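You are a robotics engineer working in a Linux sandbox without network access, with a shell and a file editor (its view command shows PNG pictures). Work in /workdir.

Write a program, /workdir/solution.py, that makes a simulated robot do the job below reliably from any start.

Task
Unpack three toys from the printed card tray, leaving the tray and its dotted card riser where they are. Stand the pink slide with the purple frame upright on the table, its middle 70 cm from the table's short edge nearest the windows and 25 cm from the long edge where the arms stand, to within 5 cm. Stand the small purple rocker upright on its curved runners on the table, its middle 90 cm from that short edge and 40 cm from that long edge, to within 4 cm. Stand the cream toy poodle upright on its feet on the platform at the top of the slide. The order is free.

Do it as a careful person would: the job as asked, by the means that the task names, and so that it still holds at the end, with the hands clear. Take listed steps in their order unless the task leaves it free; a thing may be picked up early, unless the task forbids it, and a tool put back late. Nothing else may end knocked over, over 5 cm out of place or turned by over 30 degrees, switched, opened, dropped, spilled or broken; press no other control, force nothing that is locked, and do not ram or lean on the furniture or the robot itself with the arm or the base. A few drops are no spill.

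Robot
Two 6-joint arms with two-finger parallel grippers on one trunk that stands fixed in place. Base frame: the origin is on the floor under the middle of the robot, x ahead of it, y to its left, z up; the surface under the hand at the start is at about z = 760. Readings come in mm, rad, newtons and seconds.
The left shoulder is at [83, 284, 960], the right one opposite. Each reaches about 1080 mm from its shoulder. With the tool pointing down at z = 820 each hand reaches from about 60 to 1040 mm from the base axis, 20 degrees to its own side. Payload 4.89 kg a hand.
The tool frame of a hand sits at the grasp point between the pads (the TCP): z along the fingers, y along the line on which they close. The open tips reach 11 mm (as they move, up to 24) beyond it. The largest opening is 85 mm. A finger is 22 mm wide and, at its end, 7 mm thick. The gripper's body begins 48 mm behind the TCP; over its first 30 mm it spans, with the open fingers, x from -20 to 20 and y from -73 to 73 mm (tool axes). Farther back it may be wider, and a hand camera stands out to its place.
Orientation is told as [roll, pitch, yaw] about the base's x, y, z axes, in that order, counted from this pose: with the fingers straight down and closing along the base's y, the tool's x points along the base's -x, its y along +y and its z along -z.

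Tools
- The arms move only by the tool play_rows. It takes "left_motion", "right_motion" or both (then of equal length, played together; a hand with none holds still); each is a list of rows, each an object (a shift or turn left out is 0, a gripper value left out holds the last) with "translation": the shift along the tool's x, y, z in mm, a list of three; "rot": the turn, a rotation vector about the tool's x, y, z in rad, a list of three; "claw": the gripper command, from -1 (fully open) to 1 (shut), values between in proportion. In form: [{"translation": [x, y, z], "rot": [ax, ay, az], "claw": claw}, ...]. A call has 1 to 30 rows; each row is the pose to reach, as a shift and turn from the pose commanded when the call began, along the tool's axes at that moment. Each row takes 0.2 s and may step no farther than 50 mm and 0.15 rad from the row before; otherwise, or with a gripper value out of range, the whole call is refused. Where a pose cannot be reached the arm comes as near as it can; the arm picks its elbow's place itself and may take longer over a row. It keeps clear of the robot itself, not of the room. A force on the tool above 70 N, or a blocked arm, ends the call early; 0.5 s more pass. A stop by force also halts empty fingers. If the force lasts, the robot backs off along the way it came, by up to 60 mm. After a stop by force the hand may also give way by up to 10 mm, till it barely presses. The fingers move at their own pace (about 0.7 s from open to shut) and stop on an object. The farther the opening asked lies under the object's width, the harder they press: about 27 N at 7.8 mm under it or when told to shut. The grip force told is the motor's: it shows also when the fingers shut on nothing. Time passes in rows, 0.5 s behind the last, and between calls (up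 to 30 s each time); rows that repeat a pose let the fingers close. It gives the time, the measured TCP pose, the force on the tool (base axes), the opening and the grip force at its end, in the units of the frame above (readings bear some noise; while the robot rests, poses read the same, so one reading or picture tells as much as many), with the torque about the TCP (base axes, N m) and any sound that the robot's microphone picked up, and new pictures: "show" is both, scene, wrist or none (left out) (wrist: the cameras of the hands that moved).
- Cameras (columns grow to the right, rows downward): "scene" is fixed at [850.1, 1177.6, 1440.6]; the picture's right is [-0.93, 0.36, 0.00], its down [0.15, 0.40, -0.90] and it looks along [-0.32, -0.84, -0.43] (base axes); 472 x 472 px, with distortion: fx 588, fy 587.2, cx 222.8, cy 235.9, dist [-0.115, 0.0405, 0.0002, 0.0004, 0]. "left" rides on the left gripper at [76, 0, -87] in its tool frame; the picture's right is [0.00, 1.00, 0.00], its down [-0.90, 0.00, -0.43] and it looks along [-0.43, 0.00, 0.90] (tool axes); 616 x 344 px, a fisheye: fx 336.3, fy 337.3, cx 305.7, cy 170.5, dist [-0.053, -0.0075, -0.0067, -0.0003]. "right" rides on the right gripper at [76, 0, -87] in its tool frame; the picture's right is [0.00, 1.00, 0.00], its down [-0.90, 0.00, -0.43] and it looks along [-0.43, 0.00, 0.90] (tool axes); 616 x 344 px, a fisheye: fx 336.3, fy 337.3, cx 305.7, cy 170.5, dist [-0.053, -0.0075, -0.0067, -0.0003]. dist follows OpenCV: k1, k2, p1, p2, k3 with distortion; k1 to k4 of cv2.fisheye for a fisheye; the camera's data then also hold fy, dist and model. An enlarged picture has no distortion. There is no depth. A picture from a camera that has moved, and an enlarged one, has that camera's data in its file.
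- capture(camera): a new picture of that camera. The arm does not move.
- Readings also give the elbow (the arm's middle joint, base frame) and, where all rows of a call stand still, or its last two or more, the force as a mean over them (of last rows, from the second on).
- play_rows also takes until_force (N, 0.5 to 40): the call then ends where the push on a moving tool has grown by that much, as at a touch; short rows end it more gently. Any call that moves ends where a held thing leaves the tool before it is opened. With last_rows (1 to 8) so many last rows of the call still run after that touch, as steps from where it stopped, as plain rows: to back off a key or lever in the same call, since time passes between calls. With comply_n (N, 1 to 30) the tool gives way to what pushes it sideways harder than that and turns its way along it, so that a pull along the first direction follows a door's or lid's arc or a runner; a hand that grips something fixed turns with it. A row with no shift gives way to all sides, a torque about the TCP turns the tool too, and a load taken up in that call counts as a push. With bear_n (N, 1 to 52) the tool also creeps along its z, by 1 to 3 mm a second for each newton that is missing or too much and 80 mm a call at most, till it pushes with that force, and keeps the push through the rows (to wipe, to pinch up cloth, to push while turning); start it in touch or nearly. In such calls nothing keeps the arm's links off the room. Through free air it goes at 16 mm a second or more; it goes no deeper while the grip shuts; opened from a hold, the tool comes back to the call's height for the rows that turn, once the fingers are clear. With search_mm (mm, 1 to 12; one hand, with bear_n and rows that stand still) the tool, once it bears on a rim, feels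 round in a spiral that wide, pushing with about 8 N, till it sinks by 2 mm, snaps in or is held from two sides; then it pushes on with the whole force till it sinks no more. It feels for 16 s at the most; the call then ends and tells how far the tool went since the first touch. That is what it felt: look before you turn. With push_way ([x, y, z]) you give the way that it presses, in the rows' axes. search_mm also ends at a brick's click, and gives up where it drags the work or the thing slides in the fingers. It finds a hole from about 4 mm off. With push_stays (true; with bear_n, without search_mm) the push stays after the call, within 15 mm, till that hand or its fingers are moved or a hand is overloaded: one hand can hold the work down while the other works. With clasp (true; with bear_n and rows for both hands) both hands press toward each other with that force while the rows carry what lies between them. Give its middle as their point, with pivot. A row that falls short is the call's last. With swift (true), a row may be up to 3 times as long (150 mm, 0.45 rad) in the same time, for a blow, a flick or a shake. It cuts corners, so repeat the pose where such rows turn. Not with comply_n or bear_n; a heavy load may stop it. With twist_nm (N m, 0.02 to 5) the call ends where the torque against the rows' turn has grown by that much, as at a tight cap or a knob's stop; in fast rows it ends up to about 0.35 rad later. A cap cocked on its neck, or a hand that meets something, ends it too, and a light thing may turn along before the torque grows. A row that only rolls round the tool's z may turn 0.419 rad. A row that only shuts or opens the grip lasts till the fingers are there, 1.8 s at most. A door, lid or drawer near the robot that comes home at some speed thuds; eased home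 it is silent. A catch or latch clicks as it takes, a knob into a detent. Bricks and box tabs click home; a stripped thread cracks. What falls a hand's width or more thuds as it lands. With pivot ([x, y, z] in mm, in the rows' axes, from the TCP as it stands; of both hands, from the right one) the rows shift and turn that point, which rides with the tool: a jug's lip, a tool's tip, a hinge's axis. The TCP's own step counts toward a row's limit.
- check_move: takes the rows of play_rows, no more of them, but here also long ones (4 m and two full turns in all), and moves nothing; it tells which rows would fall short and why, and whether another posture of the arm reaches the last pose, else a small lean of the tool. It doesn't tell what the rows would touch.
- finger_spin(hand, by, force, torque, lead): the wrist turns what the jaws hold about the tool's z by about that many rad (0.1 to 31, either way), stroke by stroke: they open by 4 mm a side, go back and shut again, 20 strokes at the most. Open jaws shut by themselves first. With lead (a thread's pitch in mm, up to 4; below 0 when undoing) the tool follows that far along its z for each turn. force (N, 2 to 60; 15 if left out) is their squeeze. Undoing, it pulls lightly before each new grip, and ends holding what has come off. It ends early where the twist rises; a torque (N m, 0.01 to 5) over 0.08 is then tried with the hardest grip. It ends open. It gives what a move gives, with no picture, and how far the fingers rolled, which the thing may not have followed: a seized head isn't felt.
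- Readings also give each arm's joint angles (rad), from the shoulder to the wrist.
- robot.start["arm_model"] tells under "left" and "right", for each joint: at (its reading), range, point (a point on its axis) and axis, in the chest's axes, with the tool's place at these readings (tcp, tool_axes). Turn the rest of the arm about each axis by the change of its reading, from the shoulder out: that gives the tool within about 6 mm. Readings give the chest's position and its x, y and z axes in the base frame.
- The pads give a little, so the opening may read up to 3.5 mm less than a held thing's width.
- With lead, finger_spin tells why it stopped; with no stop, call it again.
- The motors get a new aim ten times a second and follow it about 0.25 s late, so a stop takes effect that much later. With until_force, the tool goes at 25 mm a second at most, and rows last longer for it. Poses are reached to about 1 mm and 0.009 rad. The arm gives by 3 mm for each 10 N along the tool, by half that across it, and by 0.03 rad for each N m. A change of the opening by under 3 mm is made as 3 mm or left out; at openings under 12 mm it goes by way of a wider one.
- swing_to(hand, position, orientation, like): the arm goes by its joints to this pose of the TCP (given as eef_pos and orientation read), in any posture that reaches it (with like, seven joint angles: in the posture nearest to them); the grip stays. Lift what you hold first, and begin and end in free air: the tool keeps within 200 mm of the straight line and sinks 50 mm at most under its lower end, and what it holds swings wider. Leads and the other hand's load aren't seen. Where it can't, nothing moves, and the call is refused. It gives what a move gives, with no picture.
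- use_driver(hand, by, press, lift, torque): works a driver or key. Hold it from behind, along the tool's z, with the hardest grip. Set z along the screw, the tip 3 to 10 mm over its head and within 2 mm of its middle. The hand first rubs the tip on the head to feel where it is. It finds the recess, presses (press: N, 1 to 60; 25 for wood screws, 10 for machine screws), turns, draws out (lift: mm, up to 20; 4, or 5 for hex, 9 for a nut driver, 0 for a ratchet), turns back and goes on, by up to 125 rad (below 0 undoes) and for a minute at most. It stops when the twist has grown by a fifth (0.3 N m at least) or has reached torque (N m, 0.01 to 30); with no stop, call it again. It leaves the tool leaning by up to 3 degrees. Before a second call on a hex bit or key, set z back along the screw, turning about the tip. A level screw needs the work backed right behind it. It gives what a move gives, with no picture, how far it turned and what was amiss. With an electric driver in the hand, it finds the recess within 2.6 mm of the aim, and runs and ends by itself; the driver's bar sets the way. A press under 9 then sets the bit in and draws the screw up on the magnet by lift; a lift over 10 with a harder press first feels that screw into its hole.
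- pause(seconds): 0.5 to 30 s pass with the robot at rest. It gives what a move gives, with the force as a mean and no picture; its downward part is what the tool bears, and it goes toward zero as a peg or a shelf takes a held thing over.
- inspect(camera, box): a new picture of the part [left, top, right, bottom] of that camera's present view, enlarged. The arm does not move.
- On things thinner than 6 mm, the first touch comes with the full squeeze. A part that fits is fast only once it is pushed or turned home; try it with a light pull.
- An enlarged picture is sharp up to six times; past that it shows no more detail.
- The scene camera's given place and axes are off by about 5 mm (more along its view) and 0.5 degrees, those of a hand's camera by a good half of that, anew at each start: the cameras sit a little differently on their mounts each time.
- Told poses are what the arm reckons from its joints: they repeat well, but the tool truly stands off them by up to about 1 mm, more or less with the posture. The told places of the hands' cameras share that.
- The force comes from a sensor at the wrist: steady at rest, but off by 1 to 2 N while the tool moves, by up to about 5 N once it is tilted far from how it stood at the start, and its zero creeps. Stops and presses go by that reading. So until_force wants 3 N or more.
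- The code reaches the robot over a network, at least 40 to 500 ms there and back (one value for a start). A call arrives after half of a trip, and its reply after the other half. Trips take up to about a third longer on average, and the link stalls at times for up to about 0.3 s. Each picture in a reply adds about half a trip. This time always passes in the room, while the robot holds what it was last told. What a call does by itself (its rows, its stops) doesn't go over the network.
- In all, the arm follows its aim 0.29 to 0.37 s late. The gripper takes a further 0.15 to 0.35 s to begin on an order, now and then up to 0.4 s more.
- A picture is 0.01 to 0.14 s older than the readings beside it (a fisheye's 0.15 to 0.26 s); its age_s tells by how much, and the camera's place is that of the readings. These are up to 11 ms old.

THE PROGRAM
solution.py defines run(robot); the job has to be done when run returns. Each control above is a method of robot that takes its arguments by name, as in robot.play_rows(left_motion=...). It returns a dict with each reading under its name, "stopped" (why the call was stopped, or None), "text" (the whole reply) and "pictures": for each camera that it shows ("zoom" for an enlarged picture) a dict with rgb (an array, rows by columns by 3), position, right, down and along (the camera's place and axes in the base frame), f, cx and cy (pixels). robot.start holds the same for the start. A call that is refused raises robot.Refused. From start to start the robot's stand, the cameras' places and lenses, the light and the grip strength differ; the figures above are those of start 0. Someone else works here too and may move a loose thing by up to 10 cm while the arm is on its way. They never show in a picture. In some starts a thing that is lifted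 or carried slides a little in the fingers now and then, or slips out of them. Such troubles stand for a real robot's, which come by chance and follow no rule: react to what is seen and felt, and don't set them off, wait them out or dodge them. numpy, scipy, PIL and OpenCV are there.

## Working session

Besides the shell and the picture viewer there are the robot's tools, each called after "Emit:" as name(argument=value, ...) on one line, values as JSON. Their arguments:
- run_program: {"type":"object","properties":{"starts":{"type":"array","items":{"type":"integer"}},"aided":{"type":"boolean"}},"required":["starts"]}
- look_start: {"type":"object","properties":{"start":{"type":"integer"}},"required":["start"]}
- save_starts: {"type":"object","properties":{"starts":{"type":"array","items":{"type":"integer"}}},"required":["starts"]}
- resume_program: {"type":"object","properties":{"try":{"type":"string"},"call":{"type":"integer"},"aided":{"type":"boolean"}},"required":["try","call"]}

Start 0 reads:
clock: 0.0
left_eef_pos: [476.1, 354.1, 1064.2]
left_orientation: [0.002, -0.002, 0.002]
left_wrist_force: [0.0, 0.0, 0.0]
left_torque: [0.0, 0.0, 0.0]
left_width: 85.2
left_grip_force: 0.1
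left_joint angles: [-0.166, -0.204, 0.0, 1.955, 1.752, 1.573, -0.164]
left_elbow: [-24.1, 399.1, 1376.2]
right_eef_pos: [547.0, -123.4, 1132.0]
right_orientation: [0.0, 0.0, -0.002]
right_wrist_force: [0.0, 0.0, 0.0]
right_torque: [0.0, 0.0, 0.0]
right_width: 85.2
right_grip_force: 0.1
right_joint angles: [0.309, 0.147, 0.0, 1.44, 1.587, 1.571, 0.311]
right_elbow: [117.1, -394.0, 1379.9]
chest position: [0.0, -0.1, 960.0]
chest axes: [[1.0, 0.0, 0.0], [0.0, 1.0, 0.0], [0.0, 0.0, 1.0]]
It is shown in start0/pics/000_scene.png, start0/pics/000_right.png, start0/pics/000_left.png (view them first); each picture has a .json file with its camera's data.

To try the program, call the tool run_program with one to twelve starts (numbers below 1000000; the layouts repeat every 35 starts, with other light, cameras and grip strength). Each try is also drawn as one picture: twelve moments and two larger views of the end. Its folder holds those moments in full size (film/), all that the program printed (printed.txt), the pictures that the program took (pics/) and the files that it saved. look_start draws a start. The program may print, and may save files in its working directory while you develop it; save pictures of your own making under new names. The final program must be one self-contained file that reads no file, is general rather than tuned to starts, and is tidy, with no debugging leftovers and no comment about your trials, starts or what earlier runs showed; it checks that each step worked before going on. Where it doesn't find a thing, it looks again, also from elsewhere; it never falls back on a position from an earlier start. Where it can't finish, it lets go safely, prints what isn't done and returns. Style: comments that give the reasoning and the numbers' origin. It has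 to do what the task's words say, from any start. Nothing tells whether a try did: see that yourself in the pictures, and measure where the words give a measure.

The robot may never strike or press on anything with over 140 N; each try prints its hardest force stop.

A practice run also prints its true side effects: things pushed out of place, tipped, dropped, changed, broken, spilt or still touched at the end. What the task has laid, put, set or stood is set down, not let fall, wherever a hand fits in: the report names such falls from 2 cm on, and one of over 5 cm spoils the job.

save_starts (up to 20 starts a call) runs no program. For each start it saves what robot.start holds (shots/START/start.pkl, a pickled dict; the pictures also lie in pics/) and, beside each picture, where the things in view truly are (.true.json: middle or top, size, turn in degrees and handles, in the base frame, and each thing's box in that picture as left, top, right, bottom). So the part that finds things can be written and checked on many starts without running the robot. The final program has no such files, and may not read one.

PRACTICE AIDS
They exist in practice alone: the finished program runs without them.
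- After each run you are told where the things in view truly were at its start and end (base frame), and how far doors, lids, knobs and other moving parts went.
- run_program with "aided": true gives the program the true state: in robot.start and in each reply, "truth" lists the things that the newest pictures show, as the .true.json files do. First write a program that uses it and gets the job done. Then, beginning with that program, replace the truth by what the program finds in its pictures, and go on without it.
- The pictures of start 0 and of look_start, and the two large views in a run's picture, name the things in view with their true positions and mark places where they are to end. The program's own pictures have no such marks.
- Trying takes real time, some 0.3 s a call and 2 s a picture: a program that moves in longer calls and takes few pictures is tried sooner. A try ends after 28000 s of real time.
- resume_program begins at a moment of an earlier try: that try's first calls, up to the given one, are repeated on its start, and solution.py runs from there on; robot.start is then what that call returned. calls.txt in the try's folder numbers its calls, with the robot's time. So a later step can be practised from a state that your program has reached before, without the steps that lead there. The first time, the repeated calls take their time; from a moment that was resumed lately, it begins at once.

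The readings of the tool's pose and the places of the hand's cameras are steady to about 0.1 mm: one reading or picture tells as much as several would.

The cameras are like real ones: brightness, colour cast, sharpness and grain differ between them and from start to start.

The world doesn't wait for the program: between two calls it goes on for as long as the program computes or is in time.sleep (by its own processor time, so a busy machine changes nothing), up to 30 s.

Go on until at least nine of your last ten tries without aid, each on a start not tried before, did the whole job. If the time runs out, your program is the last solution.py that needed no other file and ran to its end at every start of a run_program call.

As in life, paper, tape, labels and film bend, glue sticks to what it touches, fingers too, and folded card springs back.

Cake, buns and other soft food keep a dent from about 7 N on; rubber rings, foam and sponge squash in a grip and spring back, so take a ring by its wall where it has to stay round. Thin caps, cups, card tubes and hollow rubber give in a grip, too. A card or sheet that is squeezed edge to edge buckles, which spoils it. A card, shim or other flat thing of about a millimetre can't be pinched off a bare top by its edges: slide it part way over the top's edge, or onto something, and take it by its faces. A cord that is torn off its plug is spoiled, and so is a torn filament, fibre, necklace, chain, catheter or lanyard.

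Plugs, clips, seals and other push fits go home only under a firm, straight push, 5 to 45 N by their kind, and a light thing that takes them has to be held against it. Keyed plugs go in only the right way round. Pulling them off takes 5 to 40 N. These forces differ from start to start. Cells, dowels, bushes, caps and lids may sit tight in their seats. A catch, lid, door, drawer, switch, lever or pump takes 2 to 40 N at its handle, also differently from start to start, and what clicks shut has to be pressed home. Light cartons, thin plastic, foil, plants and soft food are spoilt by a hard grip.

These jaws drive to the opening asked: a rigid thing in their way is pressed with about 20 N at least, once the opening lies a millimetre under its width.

```bash
cd /workdir; ls -laR . | head -50; for f in start0/pics/*.json; do echo $f; cat $f; echo; done; nproc; free -g; python3 -c "import cv2, numpy, scipy; print(cv2.__version__, numpy.__version__, scipy.__version__)"; pip list 2>/dev/null
```

```text
.:
total 16
drwxr-xr-x  4 agent agent 4096 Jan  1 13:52 .
drwxr-xr-x 22 root  root  4096 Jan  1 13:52 ..
drwxr-xr-x  2 agent agent 4096 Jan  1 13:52 pics
drwxr-xr-x  3 agent agent 4096 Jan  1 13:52 start0

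./pics:
total 8
drwxr-xr-x 2 agent agent 4096 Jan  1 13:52 .
drwxr-xr-x 4 agent agent 4096 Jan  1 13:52 ..

./start0:
total 12
drwxr-xr-x 3 agent agent 4096 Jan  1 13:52 .
drwxr-xr-x 4 agent agent 4096 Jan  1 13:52 ..
drwxr-xr-x 2 agent agent 4096 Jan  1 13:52 pics

./start0/pics:
total 940
drwxr-xr-x 2 agent agent   4096 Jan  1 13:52 .
drwxr-xr-x 3 agent agent   4096 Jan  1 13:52 ..
-rw-r--r-- 1 agent agent    271 Jan  1  1970 000_left.json
-rw-r--r-- 1 agent agent 344471 Jan  1  1970 000_left.png
-rw-r--r-- 1 agent agent    273 Jan  1  1970 000_right.json
-rw-r--r-- 1 agent agent 248176 Jan  1  1970 000_right.png
-rw-r--r-- 1 agent agent    274 Jan  1  1970 000_scene.json
-rw-r--r-- 1 agent agent 341474 Jan  1  1970 000_scene.png
start0/pics/000_left.json
{"position": [400.6, 352.9, 1151.4], "right": [-0.0006, 1.0, 0.0002], "down": [0.9021, 0.0004, 0.4316], "along": [0.4316, 0.0004, -0.9021], "f": 336.3, "cx": 305.7, "cy": 170.5, "fy": 337.3, "dist": [-0.053, -0.0075, -0.0067, -0.0003], "model": "fisheye", "age_s": 0.186}
start0/pics/000_right.json
{"position": [471.7, -124.6, 1218.8], "right": [0.0026, 1.0, -0.0004], "down": [0.9026, -0.002, 0.4306], "along": [0.4306, -0.0015, -0.9026], "f": 336.3, "cx": 305.7, "cy": 170.5, "fy": 337.3, "dist": [-0.053, -0.0075, -0.0067, -0.0003], "model": "fisheye", "age_s": 0.197}
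start0/pics/000_scene.json
{"position": [850.1, 1177.6, 1440.6], "right": [-0.9347, 0.3555, 0.0], "down": [0.1524, 0.4006, -0.9035], "along": [-0.3212, -0.8445, -0.4286], "f": 588.0, "cx": 222.8, "cy": 235.9, "fy": 587.2, "dist": [-0.115, 0.0405, 0.0002, 0.0004, 0], "model": "radial", "age_s": 0.114}
2
               total        used        free      shared  buff/cache   available
Mem:               3           0           3           0           0           3
Swap:              0           0           0
4.12.0 2.3.5 1.16.1
```

View /workdir/start0/pics/000_scene.png

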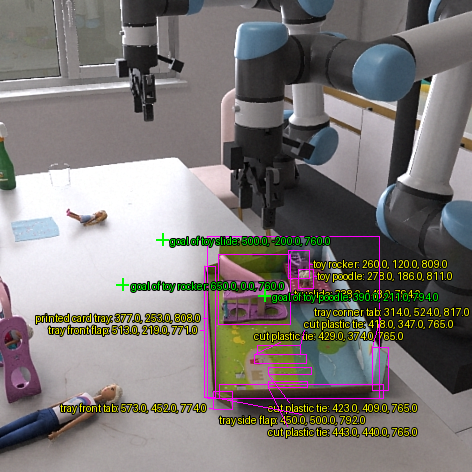

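View /workdir/start0/pics/000_right.png

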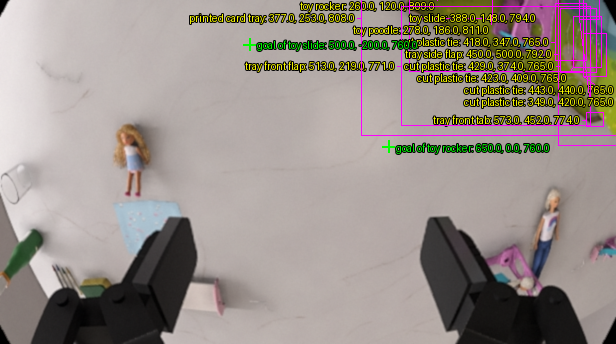

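View /workdir/start0/pics/000_left.png

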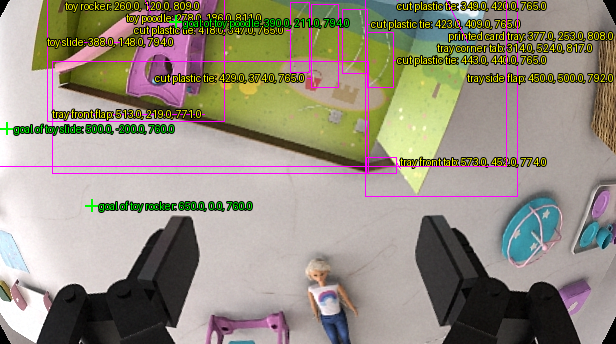

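Emit:
save_starts(starts=[0,1,2,3,4,5,6,7,8,9,10,11,12,13,14,15,16,17,18,19])

```text
shots/0: start.pkl, pics/000_scene.true.json, pics/000_right.true.json, pics/000_left.true.json
shots/1: start.pkl, pics/000_scene.true.json, pics/000_right.true.json, pics/000_left.true.json
shots/2: start.pkl, pics/000_scene.true.json, pics/000_right.true.json, pics/000_left.true.json
shots/3: start.pkl, pics/000_scene.true.json, pics/000_right.true.json, pics/000_left.true.json
shots/4: start.pkl, pics/000_scene.true.json, pics/000_right.true.json, pics/000_left.true.json
shots/5: start.pkl, pics/000_scene.true.json, pics/000_right.true.json, pics/000_left.true.json
shots/6: start.pkl, pics/000_scene.true.json, pics/000_right.true.json, pics/000_left.true.json
shots/7: start.pkl, pics/000_scene.true.json, pics/000_right.true.json, pics/000_left.true.json
shots/8: start.pkl, pics/000_scene.true.json, pics/000_right.true.json, pics/000_left.true.json
shots/9: start.pkl, pics/000_scene.true.json, pics/000_right.true.json, pics/000_left.true.json
shots/10: start.pkl, pics/000_scene.true.json, pics/000_right.true.json, pics/000_left.true.json
shots/11: start.pkl, pics/000_scene.true.json, pics/000_right.true.json, pics/000_left.true.json
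shots/12: start.pkl, pics/000_scene.true.json, pics/000_right.true.json, pics/000_left.true.json
shots/13: start.pkl, pics/000_scene.true.json, pics/000_right.true.json, pics/000_left.true.json
shots/14: start.pkl, pics/000_scene.true.json, pics/000_right.true.json, pics/000_left.true.json
shots/15: start.pkl, pics/000_scene.true.json, pics/000_right.true.json, pics/000_left.true.json
shots/16: start.pkl, pics/000_scene.true.json, pics/000_right.true.json, pics/000_left.true.json
shots/17: start.pkl, pics/000_scene.true.json, pics/000_right.true.json, pics/000_left.true.json
shots/18: start.pkl, pics/000_scene.true.json, pics/000_right.true.json, pics/000_left.true.json
shots/19: start.pkl, pics/000_scene.true.json, pics/000_right.true.json, pics/000_left.true.json
```

```bash
cd /workdir; ls shots/0 shots/0/pics; cat shots/0/pics/000_scene.true.json; echo; python3 -c "
import pickle
d=pickle.load(open('shots/0/start.pkl','rb'))
for k,v in d.items():
    if k=='pictures':
        for c,p in v.items(): print(c,{a:(b if a!='rgb' else b.shape) for a,b in p.items()})
    else: print(k,repr(v))
"
```

```text
shots/0:
pics
start.pkl

shots/0/pics:
000_left.json
000_left.png
000_left.true.json
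000_right.json
000_right.png
000_right.true.json
000_scene.json
000_scene.png
000_scene.true.json
{"time_s": 0.0, "things": [{"name": "toy rocker", "centre": [260.0, 120.0, 809.0], "size": [76.0, 35.0, 45.0], "yaw": 72.0, "tilt": 89, "foot_top_z": [791.0, 828.0], "box": [288, 250, 309, 278]}, {"name": "marble table centre", "top": [680.0, 110.0, 760.0], "size": [320.0, 220.0], "yaw": 90.0}, {"name": "toy slide", "centre": [388.0, 148.0, 794.0], "size": [201.0, 63.0, 138.0], "yaw": 72.0, "tilt": 90, "foot_top_z": [762.0, 826.0], "box": [218, 254, 290, 324]}, {"name": "marble table window end", "top": [600.0, -430.0, 760.0], "size": [720.0, 520.0], "yaw": 90.0}, {"name": "toy poodle", "centre": [278.0, 186.0, 811.0], "size": [46.0, 23.0, 38.0], "yaw": -80.0, "tilt": 0, "foot_top_z": [792.0, 830.0], "box": [298, 269, 313, 288]}, {"name": "slide platform", "top": [390.0, 211.0, 794.0], "size": [50.0, 48.0], "yaw": 72.0}, {"name": "cut plastic tie", "centre": [429.0, 374.0, 765.0], "size": [27.0, 99.0, 6.0], "yaw": 90.0, "tilt": 0, "foot_top_z": [762.0, 768.0], "box": [254, 354, 306, 363]}, {"name": "cut plastic tie", "centre": [418.0, 347.0, 765.0], "size": [23.0, 85.0, 6.0], "yaw": 90.0, "tilt": 0, "foot_top_z": [762.0, 768.0], "box": [257, 345, 300, 354]}, {"name": "cut plastic tie", "centre": [423.0, 409.0, 765.0], "size": [24.0, 80.0, 5.0], "yaw": 90.0, "tilt": 0, "foot_top_z": [762.0, 768.0], "box": [268, 367, 311, 374]}, {"name": "tray side flap", "centre": [450.0, 500.0, 792.0], "moves": "turns", "axis": [-0.95, 0.3, 0.0], "pivot": [578.0, 432.0, 763.0], "now": 41.0, "shut_open": [0.0, 85.0], "box": [219, 384, 383, 398]}, {"name": "cut plastic tie", "centre": [443.0, 440.0, 765.0], "size": [25.0, 69.0, 5.0], "yaw": 90.0, "tilt": 0, "foot_top_z": [762.0, 768.0], "box":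 [268, 381, 307, 387]}, {"name": "tray front tab", "centre": [573.0, 452.0, 774.0], "moves": "turns", "axis": [0.23, -0.07, 0.97], "pivot": [577.0, 432.0, 761.0], "now": 38.0, "shut_open": [0.0, 85.0], "box": [213, 391, 232, 409]}, {"name": "tray front flap", "centre": [513.0, 219.0, 771.0], "moves": "turns", "axis": [0.3, 0.95, 0.0], "pivot": [445.0, 13.0, 763.0], "now": 14.0, "shut_open": [0.0, 85.0], "box": [204, 266, 215, 397]}, {"name": "cut plastic tie", "centre": [349.0, 420.0, 765.0], "size": [71.0, 20.0, 6.0], "yaw": 90.0, "tilt": 0, "foot_top_z": [762.0, 767.0]}, {"name": "printed card tray", "centre": [377.0, 253.0, 808.0], "size": [462.0, 275.0, 97.0], "yaw": 72.0, "tilt": 0, "foot_top_z": [759.0, 857.0], "box": [207, 236, 379, 398]}, {"name": "tray corner tab", "centre": [314.0, 524.0, 817.0], "moves": "turns", "axis": [0.0, 0.0, 1.0], "pivot": [317.0, 514.0, 760.0], "now": 30.0, "shut_open": [0.0, 85.0], "box": [372, 347, 388, 390]}]}
stopped None
text 'clock: 0.0\nleft_eef_pos: [476.1, 354.1, 1064.2]\nleft_orientation: [0.002, -0.002, 0.002]\nleft_wrist_force: [0.0, 0.0, 0.0]\nleft_torque: [0.0, 0.0, 0.0]\nleft_width: 85.2\nleft_grip_force: 0.1\nleft_joint angles: [-0.166, -0.204, 0.0, 1.955, 1.752, 1.573, -0.164]\nleft_elbow: [-24.1, 399.1, 1376.2]\nright_eef_pos: [547.0, -123.4, 1132.0]\nright_orientation: [0.0, 0.0, -0.002]\nright_wrist_force: [0.0, 0.0, 0.0]\nright_torque: [0.0, 0.0, 0.0]\nright_width: 85.2\nright_grip_force: 0.1\nright_joint angles: [0.309, 0.147, 0.0, 1.44, 1.587, 1.571, 0.311]\nright_elbow: [117.1, -394.0, 1379.9]\nchest position: [0.0, -0.1, 960.0]\nchest axes: [[1.0, 0.0, 0.0], [0.0, 1.0, 0.0], [0.0, 0.0, 1.0]]'
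clock 0.0
left_eef_pos [476.1, 354.1, 1064.2]
left_orientation [0.002, -0.002, 0.002]
left_wrist_force [0.0, 0.0, 0.0]
left_torque [0.0, 0.0, 0.0]
left_width 85.2
left_grip_force 0.1
left_joint angles [-0.166, -0.204, 0.0, 1.955, 1.752, 1.573, -0.164]
left_elbow [-24.1, 399.1, 1376.2]
right_eef_pos [547.0, -123.4, 1132.0]
right_orientation [0.0, 0.0, -0.002]
right_wrist_force [0.0, 0.0, 0.0]
right_torque [0.0, 0.0, 0.0]
right_width 85.2
right_grip_force 0.1
right_joint angles [0.309, 0.147, 0.0, 1.44, 1.587, 1.571, 0.311]
right_elbow [117.1, -394.0, 1379.9]
chest position [0.0, -0.1, 960.0]
chest axes [[1.0, 0.0, 0.0], [0.0, 1.0, 0.0], [0.0, 0.0, 1.0]]
scene {'position': array([ 850.1, 1177.6, 1440.6]), 'right': array([-0.9347,  0.3555,  0.    ]), 'down': array([ 0.1524,  0.4006, -0.9035]), 'along': array([-0.3212, -0.8445, -0.4286]), 'f': 588.0, 'cx': 222.8, 'cy': 235.9, 'fy': 587.2, 'dist': array([-0.115 ,  0.0405,  0.0002,  0.0004,  0.    ]), 'model': 'radial', 'age_s': 0.114, 'rgb': (472, 472, 3)}
right {'position': array([ 471.7, -124.6, 1218.8]), 'right': array([ 2.6e-03,  1.0e+00, -4.0e-04]), 'down': array([ 0.9026, -0.002 ,  0.4306]), 'along': array([ 0.4306, -0.0015, -0.9026]), 'f': 336.3, 'cx': 305.7, 'cy': 170.5, 'fy': 337.3, 'dist': array([-0.053 , -0.0075, -0.0067, -0.0003]), 'model': 'fisheye', 'age_s': 0.197, 'rgb': (344, 616, 3)}
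left {'position': array([ 400.6,  352.9, 1151.4]), 'right': array([-6.e-04,  1.e+00,  2.e-04]), 'down': array([9.021e-01, 4.000e-04, 4.316e-01]), 'along': array([ 4.316e-01,  4.000e-04, -9.021e-01]), 'f': 336.3, 'cx': 305.7, 'cy': 170.5, 'fy': 337.3, 'dist': array([-0.053 , -0.0075, -0.0067, -0.0003]), 'model': 'fisheye', 'age_s': 0.186, 'rgb': (344, 616, 3)}
arm_model {'left': {'at': [-0.16581, -0.20508, 0.0, 1.95529, 1.75144, 1.57167, -0.16458], 'range': [[-2.96706, 2.96706], [-1.65806, 1.95477], [0.0, 0.0], [0.03491, 2.86234], [-1.15192, 4.76475], [-2.96706, 2.96706], [-3.05433, 3.05433]], 'point': [[60.0, 420.0, 0.0], [82.8, 283.9, 0.0], [82.8, 283.9, 0.0], [-24.2, 398.8, 416.1], [356.2, 462.5, 346.2], [377.2, 337.2, 346.2], [475.9, 353.8, 246.3]], 'axis': [[0.0, 0.0, -1.0], [-0.165, 0.9863, 0.0], [0.0, 0.0, 0.0], [-0.165, 0.9863, 0.0], [0.165, -0.9863, 0.0], [0.9863, 0.165, 0.0013], [-0.0011, -0.0011, 1.0]], 'slides': [False, False, False, False, False, False, False], 'tcp': [476.1, 354.0, 104.2], 'tool_axes': [[-1.0, -0.0012, -0.0011], [-0.0012, 1.0, 0.0011], [0.0011, 0.0011, -1.0]]}, 'right': {'at': [0.3098, 0.14731, 0.0, 1.43955, 1.58703, 1.5708, 0.31137], 'range': [[-2.96706, 2.96706], [-1.65806, 1.95477], [0.0, 0.0], [0.03491, 2.86234], [-1.15192, 4.76475], [-2.96706, 2.96706], [-3.05433, 3.05433]], 'point': [[60.0, -420.0, 0.0], [17.9, -288.6, 0.0], [17.9, -288.6, 0.0], [117.3, -394.3, 420.4], [490.6, -274.8, 414.1], [451.9, -153.9, 414.1], [547.1, -123.4, 314.1]], 'axis': [[0.0, 0.0, 1.0], [-0.3048, 0.9524, 0.0], [0.0, 0.0, 0.0], [-0.3048, 0.9524, 0.0], [0.3048, -0.9524, 0.0], [-0.9524, -0.3048, -0.0001], [0.0001, 0.0001, -1.0]], 'slides': [False, False, False, False, False, False, False], 'tcp': [547.1, -123.4, 172.0], 'tool_axes': [[-1.0, 0.0016, -0.0001],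 [0.0016, 1.0, 0.0001], [0.0001, 0.0001, -1.0]]}}
```

Emit:
save_starts(starts=[20,21,22,23,24,25,26,27,28,29,30,31,32,33,34])

```text
shots/20: start.pkl, pics/000_scene.true.json, pics/000_right.true.json, pics/000_left.true.json
shots/21: start.pkl, pics/000_scene.true.json, pics/000_right.true.json, pics/000_left.true.json
shots/22: start.pkl, pics/000_scene.true.json, pics/000_right.true.json, pics/000_left.true.json
shots/23: start.pkl, pics/000_scene.true.json, pics/000_right.true.json, pics/000_left.true.json
shots/24: start.pkl, pics/000_scene.true.json, pics/000_right.true.json, pics/000_left.true.json
shots/25: start.pkl, pics/000_scene.true.json, pics/000_right.true.json, pics/000_left.true.json
shots/26: start.pkl, pics/000_scene.true.json, pics/000_right.true.json, pics/000_left.true.json
shots/27: start.pkl, pics/000_scene.true.json, pics/000_right.true.json, pics/000_left.true.json
shots/28: start.pkl, pics/000_scene.true.json, pics/000_right.true.json, pics/000_left.true.json
shots/29: start.pkl, pics/000_scene.true.json, pics/000_right.true.json, pics/000_left.true.json
shots/30: start.pkl, pics/000_scene.true.json, pics/000_right.true.json, pics/000_left.true.json
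shots/31: start.pkl, pics/000_scene.true.json, pics/000_right.true.json, pics/000_left.true.json
shots/32: start.pkl, pics/000_scene.true.json, pics/000_right.true.json, pics/000_left.true.json
shots/33: start.pkl, pics/000_scene.true.json, pics/000_right.true.json, pics/000_left.true.json
shots/34: start.pkl, pics/000_scene.true.json, pics/000_right.true.json, pics/000_left.true.json
```

```bash
cd /workdir; cat > tab.py <<'E'
import json,glob,pickle,sys
for s in range(35):
    T={}
    try:
        for c in ('scene','left','right'):
            for t in json.load(open(f'shots/{s}/pics/000_{c}.true.json'))['things']:
                T.setdefault(t['name'],t)
    except Exception as e: continue
    d=pickle.load(open(f'shots/{s}/start.pkl','rb'))
    def f(n):
        t=T.get(n)
        if not t: return n+' -'
        return f"{n.split()[-1]} {[int(x) for x in t.get('centre',t.get('top'))]} y{t['yaw']:.0f} t{t.get('tilt','')}"
    print(s,' | '.join(f(n) for n in ['printed card tray','toy slide','slide platform','toy rocker','toy poodle','marble table centre','marble table window end']))
    print('     ',d['left_eef_pos'],d['right_eef_pos'],d['chest position'],d['pictures']['scene']['position'],d['pictures']['scene']['along'],d['pictures']['scene']['f'], d['pictures']['scene']['rgb'].shape)
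names=set()
for f in glob.glob('shots/*/pics/*.true.json'):
    for t in json.load(open(f))['things']: names.add(t['name'])
print(names)
E
python3 tab.py
```

```text
0 tray [377, 253, 808] y72 t0 | slide [388, 148, 794] y72 t90 | platform [390, 211, 794] y72 t | rocker [260, 120, 809] y72 t89 | poodle [278, 186, 811] y-80 t0 | centre [680, 110, 760] y90 t | end [600, -430, 760] y90 t
      [476.1, 354.1, 1064.2] [547.0, -123.4, 1132.0] [0.0, -0.1, 960.0] [ 850.1 1177.6 1440.6] [-0.3212 -0.8445 -0.4286] 588.0 (472, 472, 3)
1 printed card tray - | slide [388, 98, 794] y72 t90 | platform [390, 161, 794] y72 t | rocker [260, 70, 809] y72 t89 | poodle [278, 136, 811] y-80 t0 | centre [680, 60, 760] y90 t | end [600, -480, 760] y90 t
      [573.0, 339.4, 1045.4] [613.8, -143.0, 1055.5] [-0.1, -0.1, 960.1] [1409.3 -822.4 1358.8] [-0.7471  0.5526 -0.3694] 543.3 (472, 472, 3)
2 printed card tray - | slide [438, 98, 794] y72 t90 | platform [440, 161, 794] y72 t | rocker [310, 70, 809] y72 t89 | poodle [328, 136, 811] y-80 t0 | centre [730, 60, 760] y90 t | end [650, -480, 760] y90 t
      [545.2, 239.0, 1118.9] [682.9, -267.2, 1034.9] [0.2, -0.1, 960.3] [1574.9   32.6 1177.1] [-0.9601 -0.0928 -0.2637] 555.5 (472, 472, 3)
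3 tray [477, 253, 808] y72 t0 | slide [488, 148, 794] y72 t90 | platform [490, 211, 794] y72 t | rocker [360, 120, 809] y72 t89 | poodle [378, 186, 811] y-80 t0 | centre [780, 110, 760] y90 t | end [700, -430, 760] y90 t
      [607.6, 347.4, 1053.0] [616.0, -198.6, 1072.7] [-0.1, -0.0, 960.1] [1623.  -592.3 1238.4] [-0.8727  0.4035 -0.2748] 528.9 (472, 472, 3)
4 tray [427, 253, 808] y72 t0 | slide [438, 148, 794] y72 t90 | platform [440, 211, 794] y72 t | rocker [310, 120, 809] y72 t89 | poodle [328, 186, 811] y-80 t0 | centre [730, 110, 760] y90 t | end [650, -430, 760] y90 t
      [559.4, 410.0, 1111.1] [613.3, -191.9, 1122.4] [-0.1, -0.0, 959.9] [1635.  -107.9 1317.8] [-0.927   0.0837 -0.3656] 465.7 (472, 472, 3)
5 printed card tray - | slide [388, 148, 794] y72 t90 | platform [390, 211, 794] y72 t | rocker [260, 120, 809] y72 t89 | poodle [278, 186, 811] y-80 t0 | centre [680, 110, 760] y90 t | end [600, -430, 760] y90 t
      [499.1, 384.5, 1087.3] [556.8, -72.3, 1047.0] [0.1, -0.1, 960.1] [1597.8  -47.9 1202.6] [-0.9626  0.0367 -0.2686] 489.1 (472, 472, 3)
6 tray [377, 203, 808] y72 t0 | slide [388, 98, 794] y72 t90 | platform [390, 161, 794] y72 t | rocker [260, 70, 809] y72 t89 | poodle [278, 136, 811] y-80 t0 | centre [680, 60, 760] y90 t | end [600, -480, 760] y90 t
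      [497.1, 259.2, 1078.0] [571.2, -247.1, 1051.0] [-0.1, 0.0, 960.2] [1446.1  118.  1376.4] [-0.8781 -0.1442 -0.4561] 554.5 (472, 472, 3)
7 printed card tray - | slide [438, 98, 794] y72 t90 | platform [440, 161, 794] y72 t | rocker [310, 70, 809] y72 t89 | poodle [328, 136, 811] y-80 t0 | centre [730, 60, 760] y90 t | end [650, -480, 760] y90 t
      [616.3, 307.5, 1032.7] [515.0, -220.9, 1049.2] [-0.1, 0.0, 959.9] [ 139.9  774.6 1407.7] [ 0.3655 -0.7695 -0.5237] 545.2 (472, 472, 3)
8 printed card tray - | slide [488, 148, 794] y72 t90 | platform [490, 211, 794] y72 t | rocker [360, 120, 809] y72 t89 | poodle [378, 186, 811] y-80 t0 | centre [780, 110, 760] y90 t | end [700, -430, 760] y90 t
      [701.5, 400.3, 1042.2] [534.6, -169.3, 1069.9] [0.0, 0.1, 960.1] [1514.   356.9 1388.4] [-0.8534 -0.2542 -0.455 ] 532.0 (472, 472, 3)
9 tray [427, 253, 808] y72 t0 | slide [438, 148, 794] y72 t90 | platform [440, 211, 794] y72 t | rocker [310, 120, 809] y72 t89 | poodle [328, 186, 811] y-80 t0 | centre [730, 110, 760] y90 t | end [650, -430, 760] y90 t
      [515.0, 333.2, 1122.5] [554.7, -83.5, 1079.9] [0.0, -0.1, 960.0] [1901.6 -139.8 1522.8] [-0.9061  0.061  -0.4185] 588.0 (472, 472, 3)
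10 printed card tray - | slide [388, 148, 794] y72 t90 | platform [390, 211, 794] y72 t | rocker [260, 120, 809] y72 t89 | poodle [278, 186, 811] y-80 t0 | centre [680, 110, 760] y90 t | end [600, -430, 760] y90 t
      [617.0, 409.3, 1108.5] [469.6, -70.7, 1139.1] [0.1, 0.1, 960.1] [1529.5  122.5 1360.7] [-0.9071 -0.055  -0.4173] 468.0 (472, 472, 3)
11 printed card tray - | slide [388, 98, 794] y72 t90 | platform [390, 161, 794] y72 t | rocker [260, 70, 809] y72 t89 | poodle [278, 136, 811] y-80 t0 | centre [680, 60, 760] y90 t | end [600, -480, 760] y90 t
      [675.4, 415.9, 1081.1] [574.5, -191.9, 1053.2] [-0.0, -0.1, 959.9] [ 837.6  927.1 1180.1] [-0.3885 -0.882  -0.2666] 485.3 (472, 472, 3)
12 printed card tray - | slide [438, 98, 794] y72 t90 | platform [440, 161, 794] y72 t | rocker [310, 70, 809] y72 t89 | poodle [328, 136, 811] y-80 t0 | centre [730, 60, 760] y90 t | end [650, -480, 760] y90 t
      [641.4, 407.5, 1046.5] [534.7, -169.1, 1037.5] [-0.2, -0.1, 960.0] [2002.1 -409.5 1340. ] [-0.9302  0.2392 -0.2785] 584.9 (472, 472, 3)
13 tray [477, 253, 808] y72 t0 | slide [488, 148, 794] y72 t90 | platform [490, 211, 794] y72 t | rocker [360, 120, 809] y72 t89 | poodle [378, 186, 811] y-80 t0 | centre [780, 110, 760] y90 t | end [700, -430, 760] y90 t
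      [521.0, 385.5, 1048.9] [529.4, -182.0, 1131.9] [-0.1, -0.1, 959.9] [1672.3 -146.3 1330.1] [-0.9216  0.0882 -0.378 ] 501.6 (472, 472, 3)
14 printed card tray - | slide [438, 148, 794] y72 t90 | platform [440, 211, 794] y72 t | rocker [310, 120, 809] y72 t89 | poodle [328, 186, 811] y-80 t0 | centre [730, 110, 760] y90 t | end [650, -430, 760] y90 t
      [633.3, 488.7, 1071.9] [544.6, -133.3, 1104.4] [0.1, 0.0, 960.1] [ 1433.3 -1295.3  1517.1] [-0.5679  0.7306 -0.379 ] 588.0 (472, 472, 3)
15 printed card tray - | slide [388, 148, 794] y72 t90 | platform [390, 211, 794] y72 t | rocker [260, 120, 809] y72 t89 | poodle [278, 186, 811] y-80 t0 | centre [680, 110, 760] y90 t | end [600, -430, 760] y90 t
      [576.3, 448.6, 1083.4] [468.3, -77.9, 1132.9] [-0.1, 0.0, 959.8] [1540.6 -413.3 1421. ] [-0.8471  0.3166 -0.4268] 459.0 (472, 472, 3)
16 printed card tray - | slide [388, 98, 794] y72 t90 | platform [390, 161, 794] y72 t | rocker [260, 70, 809] y72 t89 | poodle [278, 136, 811] y-80 t0 | centre [680, 60, 760] y90 t | end [600, -480, 760] y90 t
      [565.7, 260.9, 1130.8] [603.5, -224.5, 1100.3] [0.0, -0.2, 960.0] [ 579.5  852.1 1158.4] [-0.2053 -0.9359 -0.2861] 415.7 (472, 472, 3)
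17 tray [427, 203, 808] y72 t0 | slide [438, 98, 794] y72 t90 | platform [440, 161, 794] y72 t | rocker [310, 70, 809] y72 t89 | poodle [328, 136, 811] y-80 t0 | centre [730, 60, 760] y90 t | end [650, -480, 760] y90 t
      [565.5, 336.8, 1090.3] [535.8, -165.4, 1070.6] [-0.0, -0.1, 960.2] [1475.   326.  1306.3] [-0.8811 -0.2754 -0.3844] 536.0 (472, 472, 3)
18 printed card tray - | slide [488, 148, 794] y72 t90 | platform [490, 211, 794] y72 t | rocker [360, 120, 809] y72 t89 | poodle [378, 186, 811] y-80 t0 | centre [780, 110, 760] y90 t | end [700, -430, 760] y90 t
      [622.6, 469.9, 1078.3] [550.0, -104.9, 1046.4] [-0.1, 0.0, 960.1] [1563.3 -717.7 1341.9] [-0.7875  0.5068 -0.3507] 507.9 (472, 472, 3)
19 tray [427, 253, 808] y72 t0 | slide [438, 148, 794] y72 t90 | platform [440, 211, 794] y72 t | rocker [310, 120, 809] y72 t89 | poodle [328, 186, 811] y-80 t0 | centre [730, 110, 760] y90 t | end [650, -430, 760] y90 t
      [481.5, 287.6, 1103.8] [540.9, -146.2, 1056.8] [0.0, 0.2, 960.3] [1385.9  446.  1176.2] [-0.8698 -0.4093 -0.2757] 588.0 (472, 472, 3)
20 printed card tray - | slide [388, 98, 794] y72 t90 | platform [390, 161, 794] y72 t | rocker [260, 70, 809] y72 t89 | poodle [278, 136, 811] y-80 t0 | centre [680, 60, 760] y90 t | end [600, -480, 760] y90 t
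      [664.0, 355.5, 1050.7] [534.5, -169.6, 1086.8] [-0.1, -0.0, 960.0] [1513.2   -6.1 1441.7] [-0.8772 -0.0143 -0.4799] 432.3 (472, 472, 3)
21 tray [427, 203, 808] y72 t0 | slide [438, 98, 794] y72 t90 | platform [440, 161, 794] y72 t | rocker [310, 70, 809] y72 t89 | poodle [328, 136, 811] y-80 t0 | centre [730, 60, 760] y90 t | end [650, -480, 760] y90 t
      [487.5, 276.6, 1089.1] [543.9, -133.0, 1114.2] [-0.0, 0.1, 960.0] [1549.8 -619.3 1321.3] [-0.8558  0.3842 -0.3465] 585.3 (472, 472, 3)
22 printed card tray - | slide [488, 148, 794] y72 t90 | platform [490, 211, 794] y72 t | rocker [360, 120, 809] y72 t89 | poodle [378, 186, 811] y-80 t0 | centre [780, 110, 760] y90 t | end [700, -430, 760] y90 t
      [618.4, 407.3, 1077.3] [633.3, -213.4, 1090.8] [-0.1, -0.1, 960.0] [1652.8  -96.1 1401.9] [-0.8952  0.0769 -0.439 ] 468.3 (472, 472, 3)
23 tray [426, 253, 808] y72 t0 | slide [438, 148, 794] y72 t90 | platform [440, 211, 794] y72 t | rocker [310, 120, 809] y72 t89 | poodle [328, 187, 811] y-80 t0 | centre [730, 110, 760] y90 t | end [650, -430, 760] y90 t
      [542.3, 346.9, 1081.6] [552.6, -93.3, 1096.7] [-0.0, 0.1, 960.0] [1432.3 -785.9 1385.1] [-0.7546  0.527  -0.391 ] 567.9 (472, 472, 3)
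24 printed card tray - | slide [388, 98, 794] y72 t90 | platform [390, 161, 794] y72 t | rocker [260, 70, 809] y72 t89 | poodle [278, 136, 811] y-80 t0 | centre [680, 60, 760] y90 t | end [600, -480, 760] y90 t
      [540.7, 335.5, 1093.6] [576.0, -146.9, 1033.0] [-0.0, 0.0, 960.1] [1501.8  259.8 1144.6] [-0.9474 -0.2279 -0.2246] 524.7 (472, 472, 3)
25 printed card tray - | slide [438, 98, 794] y72 t90 | platform [440, 161, 794] y72 t | rocker [310, 70, 809] y72 t89 | poodle [328, 136, 811] y-80 t0 | centre [730, 60, 760] y90 t | end [650, -480, 760] y90 t
      [623.0, 365.2, 1088.0] [622.2, -266.9, 1052.7] [0.1, 0.1, 960.0] [ 1233.8 -1119.3  1308.3] [-0.5722  0.7517 -0.328 ] 588.0 (472, 472, 3)
26 tray [477, 253, 808] y72 t0 | slide [488, 148, 794] y72 t90 | platform [490, 211, 794] y72 t | rocker [360, 120, 809] y72 t89 | poodle [378, 186, 811] y-80 t0 | centre [780, 110, 760] y90 t | end [700, -430, 760] y90 t
      [523.6, 317.0, 1091.9] [469.7, -66.0, 1121.0] [-0.1, 0.1, 960.3] [1637.2   71.7 1209.1] [-0.9535 -0.0832 -0.2898] 540.1 (472, 472, 3)
27 printed card tray - | slide [438, 148, 794] y72 t90 | platform [440, 211, 794] y72 t | rocker [310, 120, 809] y72 t89 | poodle [328, 186, 811] y-80 t0 | centre [730, 110, 760] y90 t | end [650, -430, 760] y90 t
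      [569.9, 432.5, 1061.2] [553.7, -92.5, 1055.4] [0.0, -0.1, 960.1] [1517.9 -783.3 1176.2] [-0.8108  0.5435 -0.2174] 523.1 (472, 472, 3)
28 printed card tray - | slide [438, 98, 794] y72 t90 | platform [440, 161, 794] y72 t | rocker [310, 70, 809] y72 t89 | poodle [328, 136, 811] y-80 t0 | centre [730, 60, 760] y90 t | end [650, -480, 760] y90 t
      [607.6, 372.5, 1054.7] [603.6, -157.6, 1079.9] [-0.1, 0.0, 960.2] [1603.4 -104.6 1406.9] [-0.8949  0.0549 -0.4428] 451.9 (472, 472, 3)
29 tray [476, 253, 808] y72 t0 | slide [488, 148, 794] y72 t90 | platform [490, 211, 794] y72 t | rocker [360, 120, 809] y72 t89 | poodle [378, 187, 811] y-80 t0 | centre [780, 110, 760] y90 t | end [700, -430, 760] y90 t
      [579.5, 301.7, 1108.1] [549.6, -111.5, 1097.2] [-0.1, -0.0, 960.0] [ 1083.  -1214.4  1296. ] [-0.4159  0.853  -0.3153] 588.0 (472, 472, 3)
30 tray [427, 253, 808] y72 t0 | slide [438, 148, 794] y72 t90 | platform [440, 211, 794] y72 t | rocker [310, 120, 809] y72 t89 | poodle [328, 186, 811] y-80 t0 | centre [730, 110, 760] y90 t | end [650, -430, 760] y90 t
      [490.4, 271.6, 1131.4] [548.1, -118.4, 1104.4] [0.0, -0.2, 960.2] [1614.2 -348.7 1181.4] [-0.9443  0.2183 -0.2463] 533.5 (472, 472, 3)
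31 printed card tray - | slide [488, 148, 794] y72 t90 | platform [490, 211, 794] y72 t | rocker [360, 120, 809] y72 t89 | poodle [378, 186, 811] y-80 t0 | centre [780, 110, 760] y90 t | end [700, -430, 760] y90 t
      [640.7, 335.3, 1124.6] [615.5, -154.3, 1041.3] [0.1, 0.0, 960.1] [1629.    90.7 1259.8] [-0.9388 -0.0744 -0.3364] 513.4 (472, 472, 3)
32 printed card tray - | slide [438, 148, 794] y72 t90 | platform [440, 211, 794] y72 t | rocker [310, 120, 809] y72 t89 | poodle [328, 186, 811] y-80 t0 | centre [730, 110, 760] y90 t | end [650, -430, 760] y90 t
      [552.8, 381.7, 1134.2] [586.4, -129.2, 1044.3] [-0.0, -0.0, 960.0] [1516.1  231.  1381.6] [-0.8805 -0.1577 -0.4471] 505.8 (472, 472, 3)
33 tray [477, 253, 808] y72 t0 | slide [488, 148, 794] y72 t90 | platform [490, 211, 794] y72 t | rocker [360, 120, 809] y72 t89 | poodle [378, 186, 811] y-80 t0 | centre [780, 110, 760] y90 t | end [700, -430, 760] y90 t
      [565.2, 407.0, 1076.7] [554.6, -77.8, 1069.9] [0.0, -0.2, 960.0] [1537.1 -778.6 1283.9] [-0.7927  0.5272 -0.3062] 557.4 (472, 472, 3)
34 printed card tray - | slide [438, 148, 794] y72 t90 | platform [440, 211, 794] y72 t | rocker [310, 120, 809] y72 t89 | poodle [328, 186, 811] y-80 t0 | centre [730, 110, 760] y90 t | end [650, -430, 760] y90 t
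      [613.1, 390.0, 1062.7] [598.9, -188.3, 1032.5] [-0.1, 0.1, 959.9] [1523.7  222.5 1384.4] [-0.882  -0.1487 -0.4472] 503.1 (472, 472, 3)
{'toy slide', 'big doll', 'blue dress doll left leg', 'blue dress doll right leg', 'blue dress doll head', 'big doll head', 'blue dress doll left hair lock', 'toy poodle', 'blue dress doll left arm', 'toy rocker', 'slide platform', 'red dress doll head', 'dotted card riser', 'marble table window end', 'tray corner tab', 'blue dress doll left hair lock end', 'blue dress doll right arm', 'red dress doll left arm', 'printed card tray', 'tray front flap', 'blue dress doll right hair lock', 'red dress doll', 'tray front tab', 'red dress doll right arm', 'blue dress doll', 'marble table centre', 'big doll left arm', 'cut plastic tie', 'big doll right arm', 'blue dress doll right hair lock end', 'tray side flap'}
```

```bash
cd /workdir; cat > mont.py <<'E'
import cv2,numpy as np,sys
def mont(files,out,cols,scale=1):
    ims=[cv2.imread(f) for f in files]
    ims=[cv2.resize(i,None,fx=scale,fy=scale,interpolation=cv2.INTER_CUBIC) for i in ims]
    h=max(i.shape[0] for i in ims);w=max(i.shape[1] for i in ims)
    rows=(len(ims)+cols-1)//cols
    M=np.zeros((rows*h,cols*w,3),np.uint8)
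    for k,i in enumerate(ims):
        M[k//cols*h:k//cols*h+i.shape[0],k%cols*w:k%cols*w+i.shape[1]]=i
    cv2.imwrite(out,M)
if __name__=='__main__':
    mont(sys.argv[4:],sys.argv[1],int(sys.argv[2]),float(sys.argv[3]))
E
python3 mont.py /tmp/m1.png 4 1 shots/{0,1,2,3,4,5,6,7,8,9,11,14}/pics/000_scene.png
python3 - <<'E'
import json,glob
seen={}
for s in [0,10,5,15]:
  for f in glob.glob(f'shots/{s}/pics/*.true.json'):
    for t in json.load(open(f))['things']:
        if t['name'] not in seen:
            seen[t['name']]=t; print(s,t)
E
```

```text
0 {'name': 'toy rocker', 'centre': [260.0, 120.0, 809.0], 'size': [76.0, 35.0, 45.0], 'yaw': 72.0, 'tilt': 89, 'foot_top_z': [791.0, 828.0], 'box': [288, 250, 309, 278]}
0 {'name': 'marble table centre', 'top': [680.0, 110.0, 760.0], 'size': [320.0, 220.0], 'yaw': 90.0}
0 {'name': 'toy slide', 'centre': [388.0, 148.0, 794.0], 'size': [201.0, 63.0, 138.0], 'yaw': 72.0, 'tilt': 90, 'foot_top_z': [762.0, 826.0], 'box': [218, 254, 290, 324]}
0 {'name': 'marble table window end', 'top': [600.0, -430.0, 760.0], 'size': [720.0, 520.0], 'yaw': 90.0}
0 {'name': 'toy poodle', 'centre': [278.0, 186.0, 811.0], 'size': [46.0, 23.0, 38.0], 'yaw': -80.0, 'tilt': 0, 'foot_top_z': [792.0, 830.0], 'box': [298, 269, 313, 288]}
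0 {'name': 'slide platform', 'top': [390.0, 211.0, 794.0], 'size': [50.0, 48.0], 'yaw': 72.0}
0 {'name': 'cut plastic tie', 'centre': [429.0, 374.0, 765.0], 'size': [27.0, 99.0, 6.0], 'yaw': 90.0, 'tilt': 0, 'foot_top_z': [762.0, 768.0], 'box': [254, 354, 306, 363]}
0 {'name': 'tray side flap', 'centre': [450.0, 500.0, 792.0], 'moves': 'turns', 'axis': [-0.95, 0.3, 0.0], 'pivot': [578.0, 432.0, 763.0], 'now': 41.0, 'shut_open': [0.0, 85.0], 'box': [219, 384, 383, 398]}
0 {'name': 'tray front tab', 'centre': [573.0, 452.0, 774.0], 'moves': 'turns', 'axis': [0.23, -0.07, 0.97], 'pivot': [577.0, 432.0, 761.0], 'now': 38.0, 'shut_open': [0.0, 85.0], 'box': [213, 391, 232, 409]}
0 {'name': 'tray front flap', 'centre': [513.0, 219.0, 771.0], 'moves': 'turns', 'axis': [0.3, 0.95, 0.0], 'pivot': [445.0, 13.0, 763.0], 'now': 14.0, 'shut_open': [0.0, 85.0], 'box': [204, 266, 215, 397]}
0 {'name': 'printed card tray', 'centre': [377.0, 253.0, 808.0], 'size': [462.0, 275.0, 97.0], 'yaw': 72.0, 'tilt': 0, 'foot_top_z': [759.0, 857.0], 'box': [207, 236, 379, 398]}
0 {'name': 'tray corner tab', 'centre': [314.0, 524.0, 817.0], 'moves': 'turns', 'axis': [0.0, 0.0, 1.0], 'pivot': [317.0, 514.0, 760.0], 'now': 30.0, 'shut_open': [0.0, 85.0], 'box': [372, 347, 388, 390]}
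10 {'name': 'big doll head', 'centre': [746.0, 372.0, 775.0], 'moves': 'turns', 'axis': [-0.97, -0.23, 0.02], 'pivot': [768.0, 378.0, 775.0], 'now': -0.0, 'shut_open': [0.0, 50.0], 'box': [359, 331, 379, 349]}
10 {'name': 'red dress doll head', 'centre': [873.0, 270.0, 870.0], 'moves': 'turns', 'axis': [-0.54, 0.72, 0.42], 'pivot': [877.0, 275.0, 868.0], 'now': 0.3, 'shut_open': [0.0, 50.0], 'box': [293, 326, 350, 361]}
10 {'name': 'big doll left arm', 'centre': [814.0, 420.0, 773.0], 'moves': 'turns', 'axis': [0.23, -0.97, 0.0], 'pivot': [783.0, 405.0, 774.0], 'now': -2.0, 'shut_open': [0.0, 170.0], 'box': [388, 348, 421, 381]}
10 {'name': 'red dress doll right arm', 'centre': [895.0, 257.0, 876.0], 'moves': 'turns', 'axis': [-0.06, -0.53, 0.84], 'pivot': [882.0, 261.0, 874.0], 'now': 45.5, 'shut_open': [0.0, 170.0], 'box': [322, 338, 330, 350]}
10 {'name': 'big doll', 'centre': [817.0, 393.0, 775.0], 'size': [80.0, 28.0, 120.0], 'yaw': 103.0, 'tilt': 89, 'foot_top_z': [759.0, 790.0], 'box': [367, 341, 421, 393]}
```

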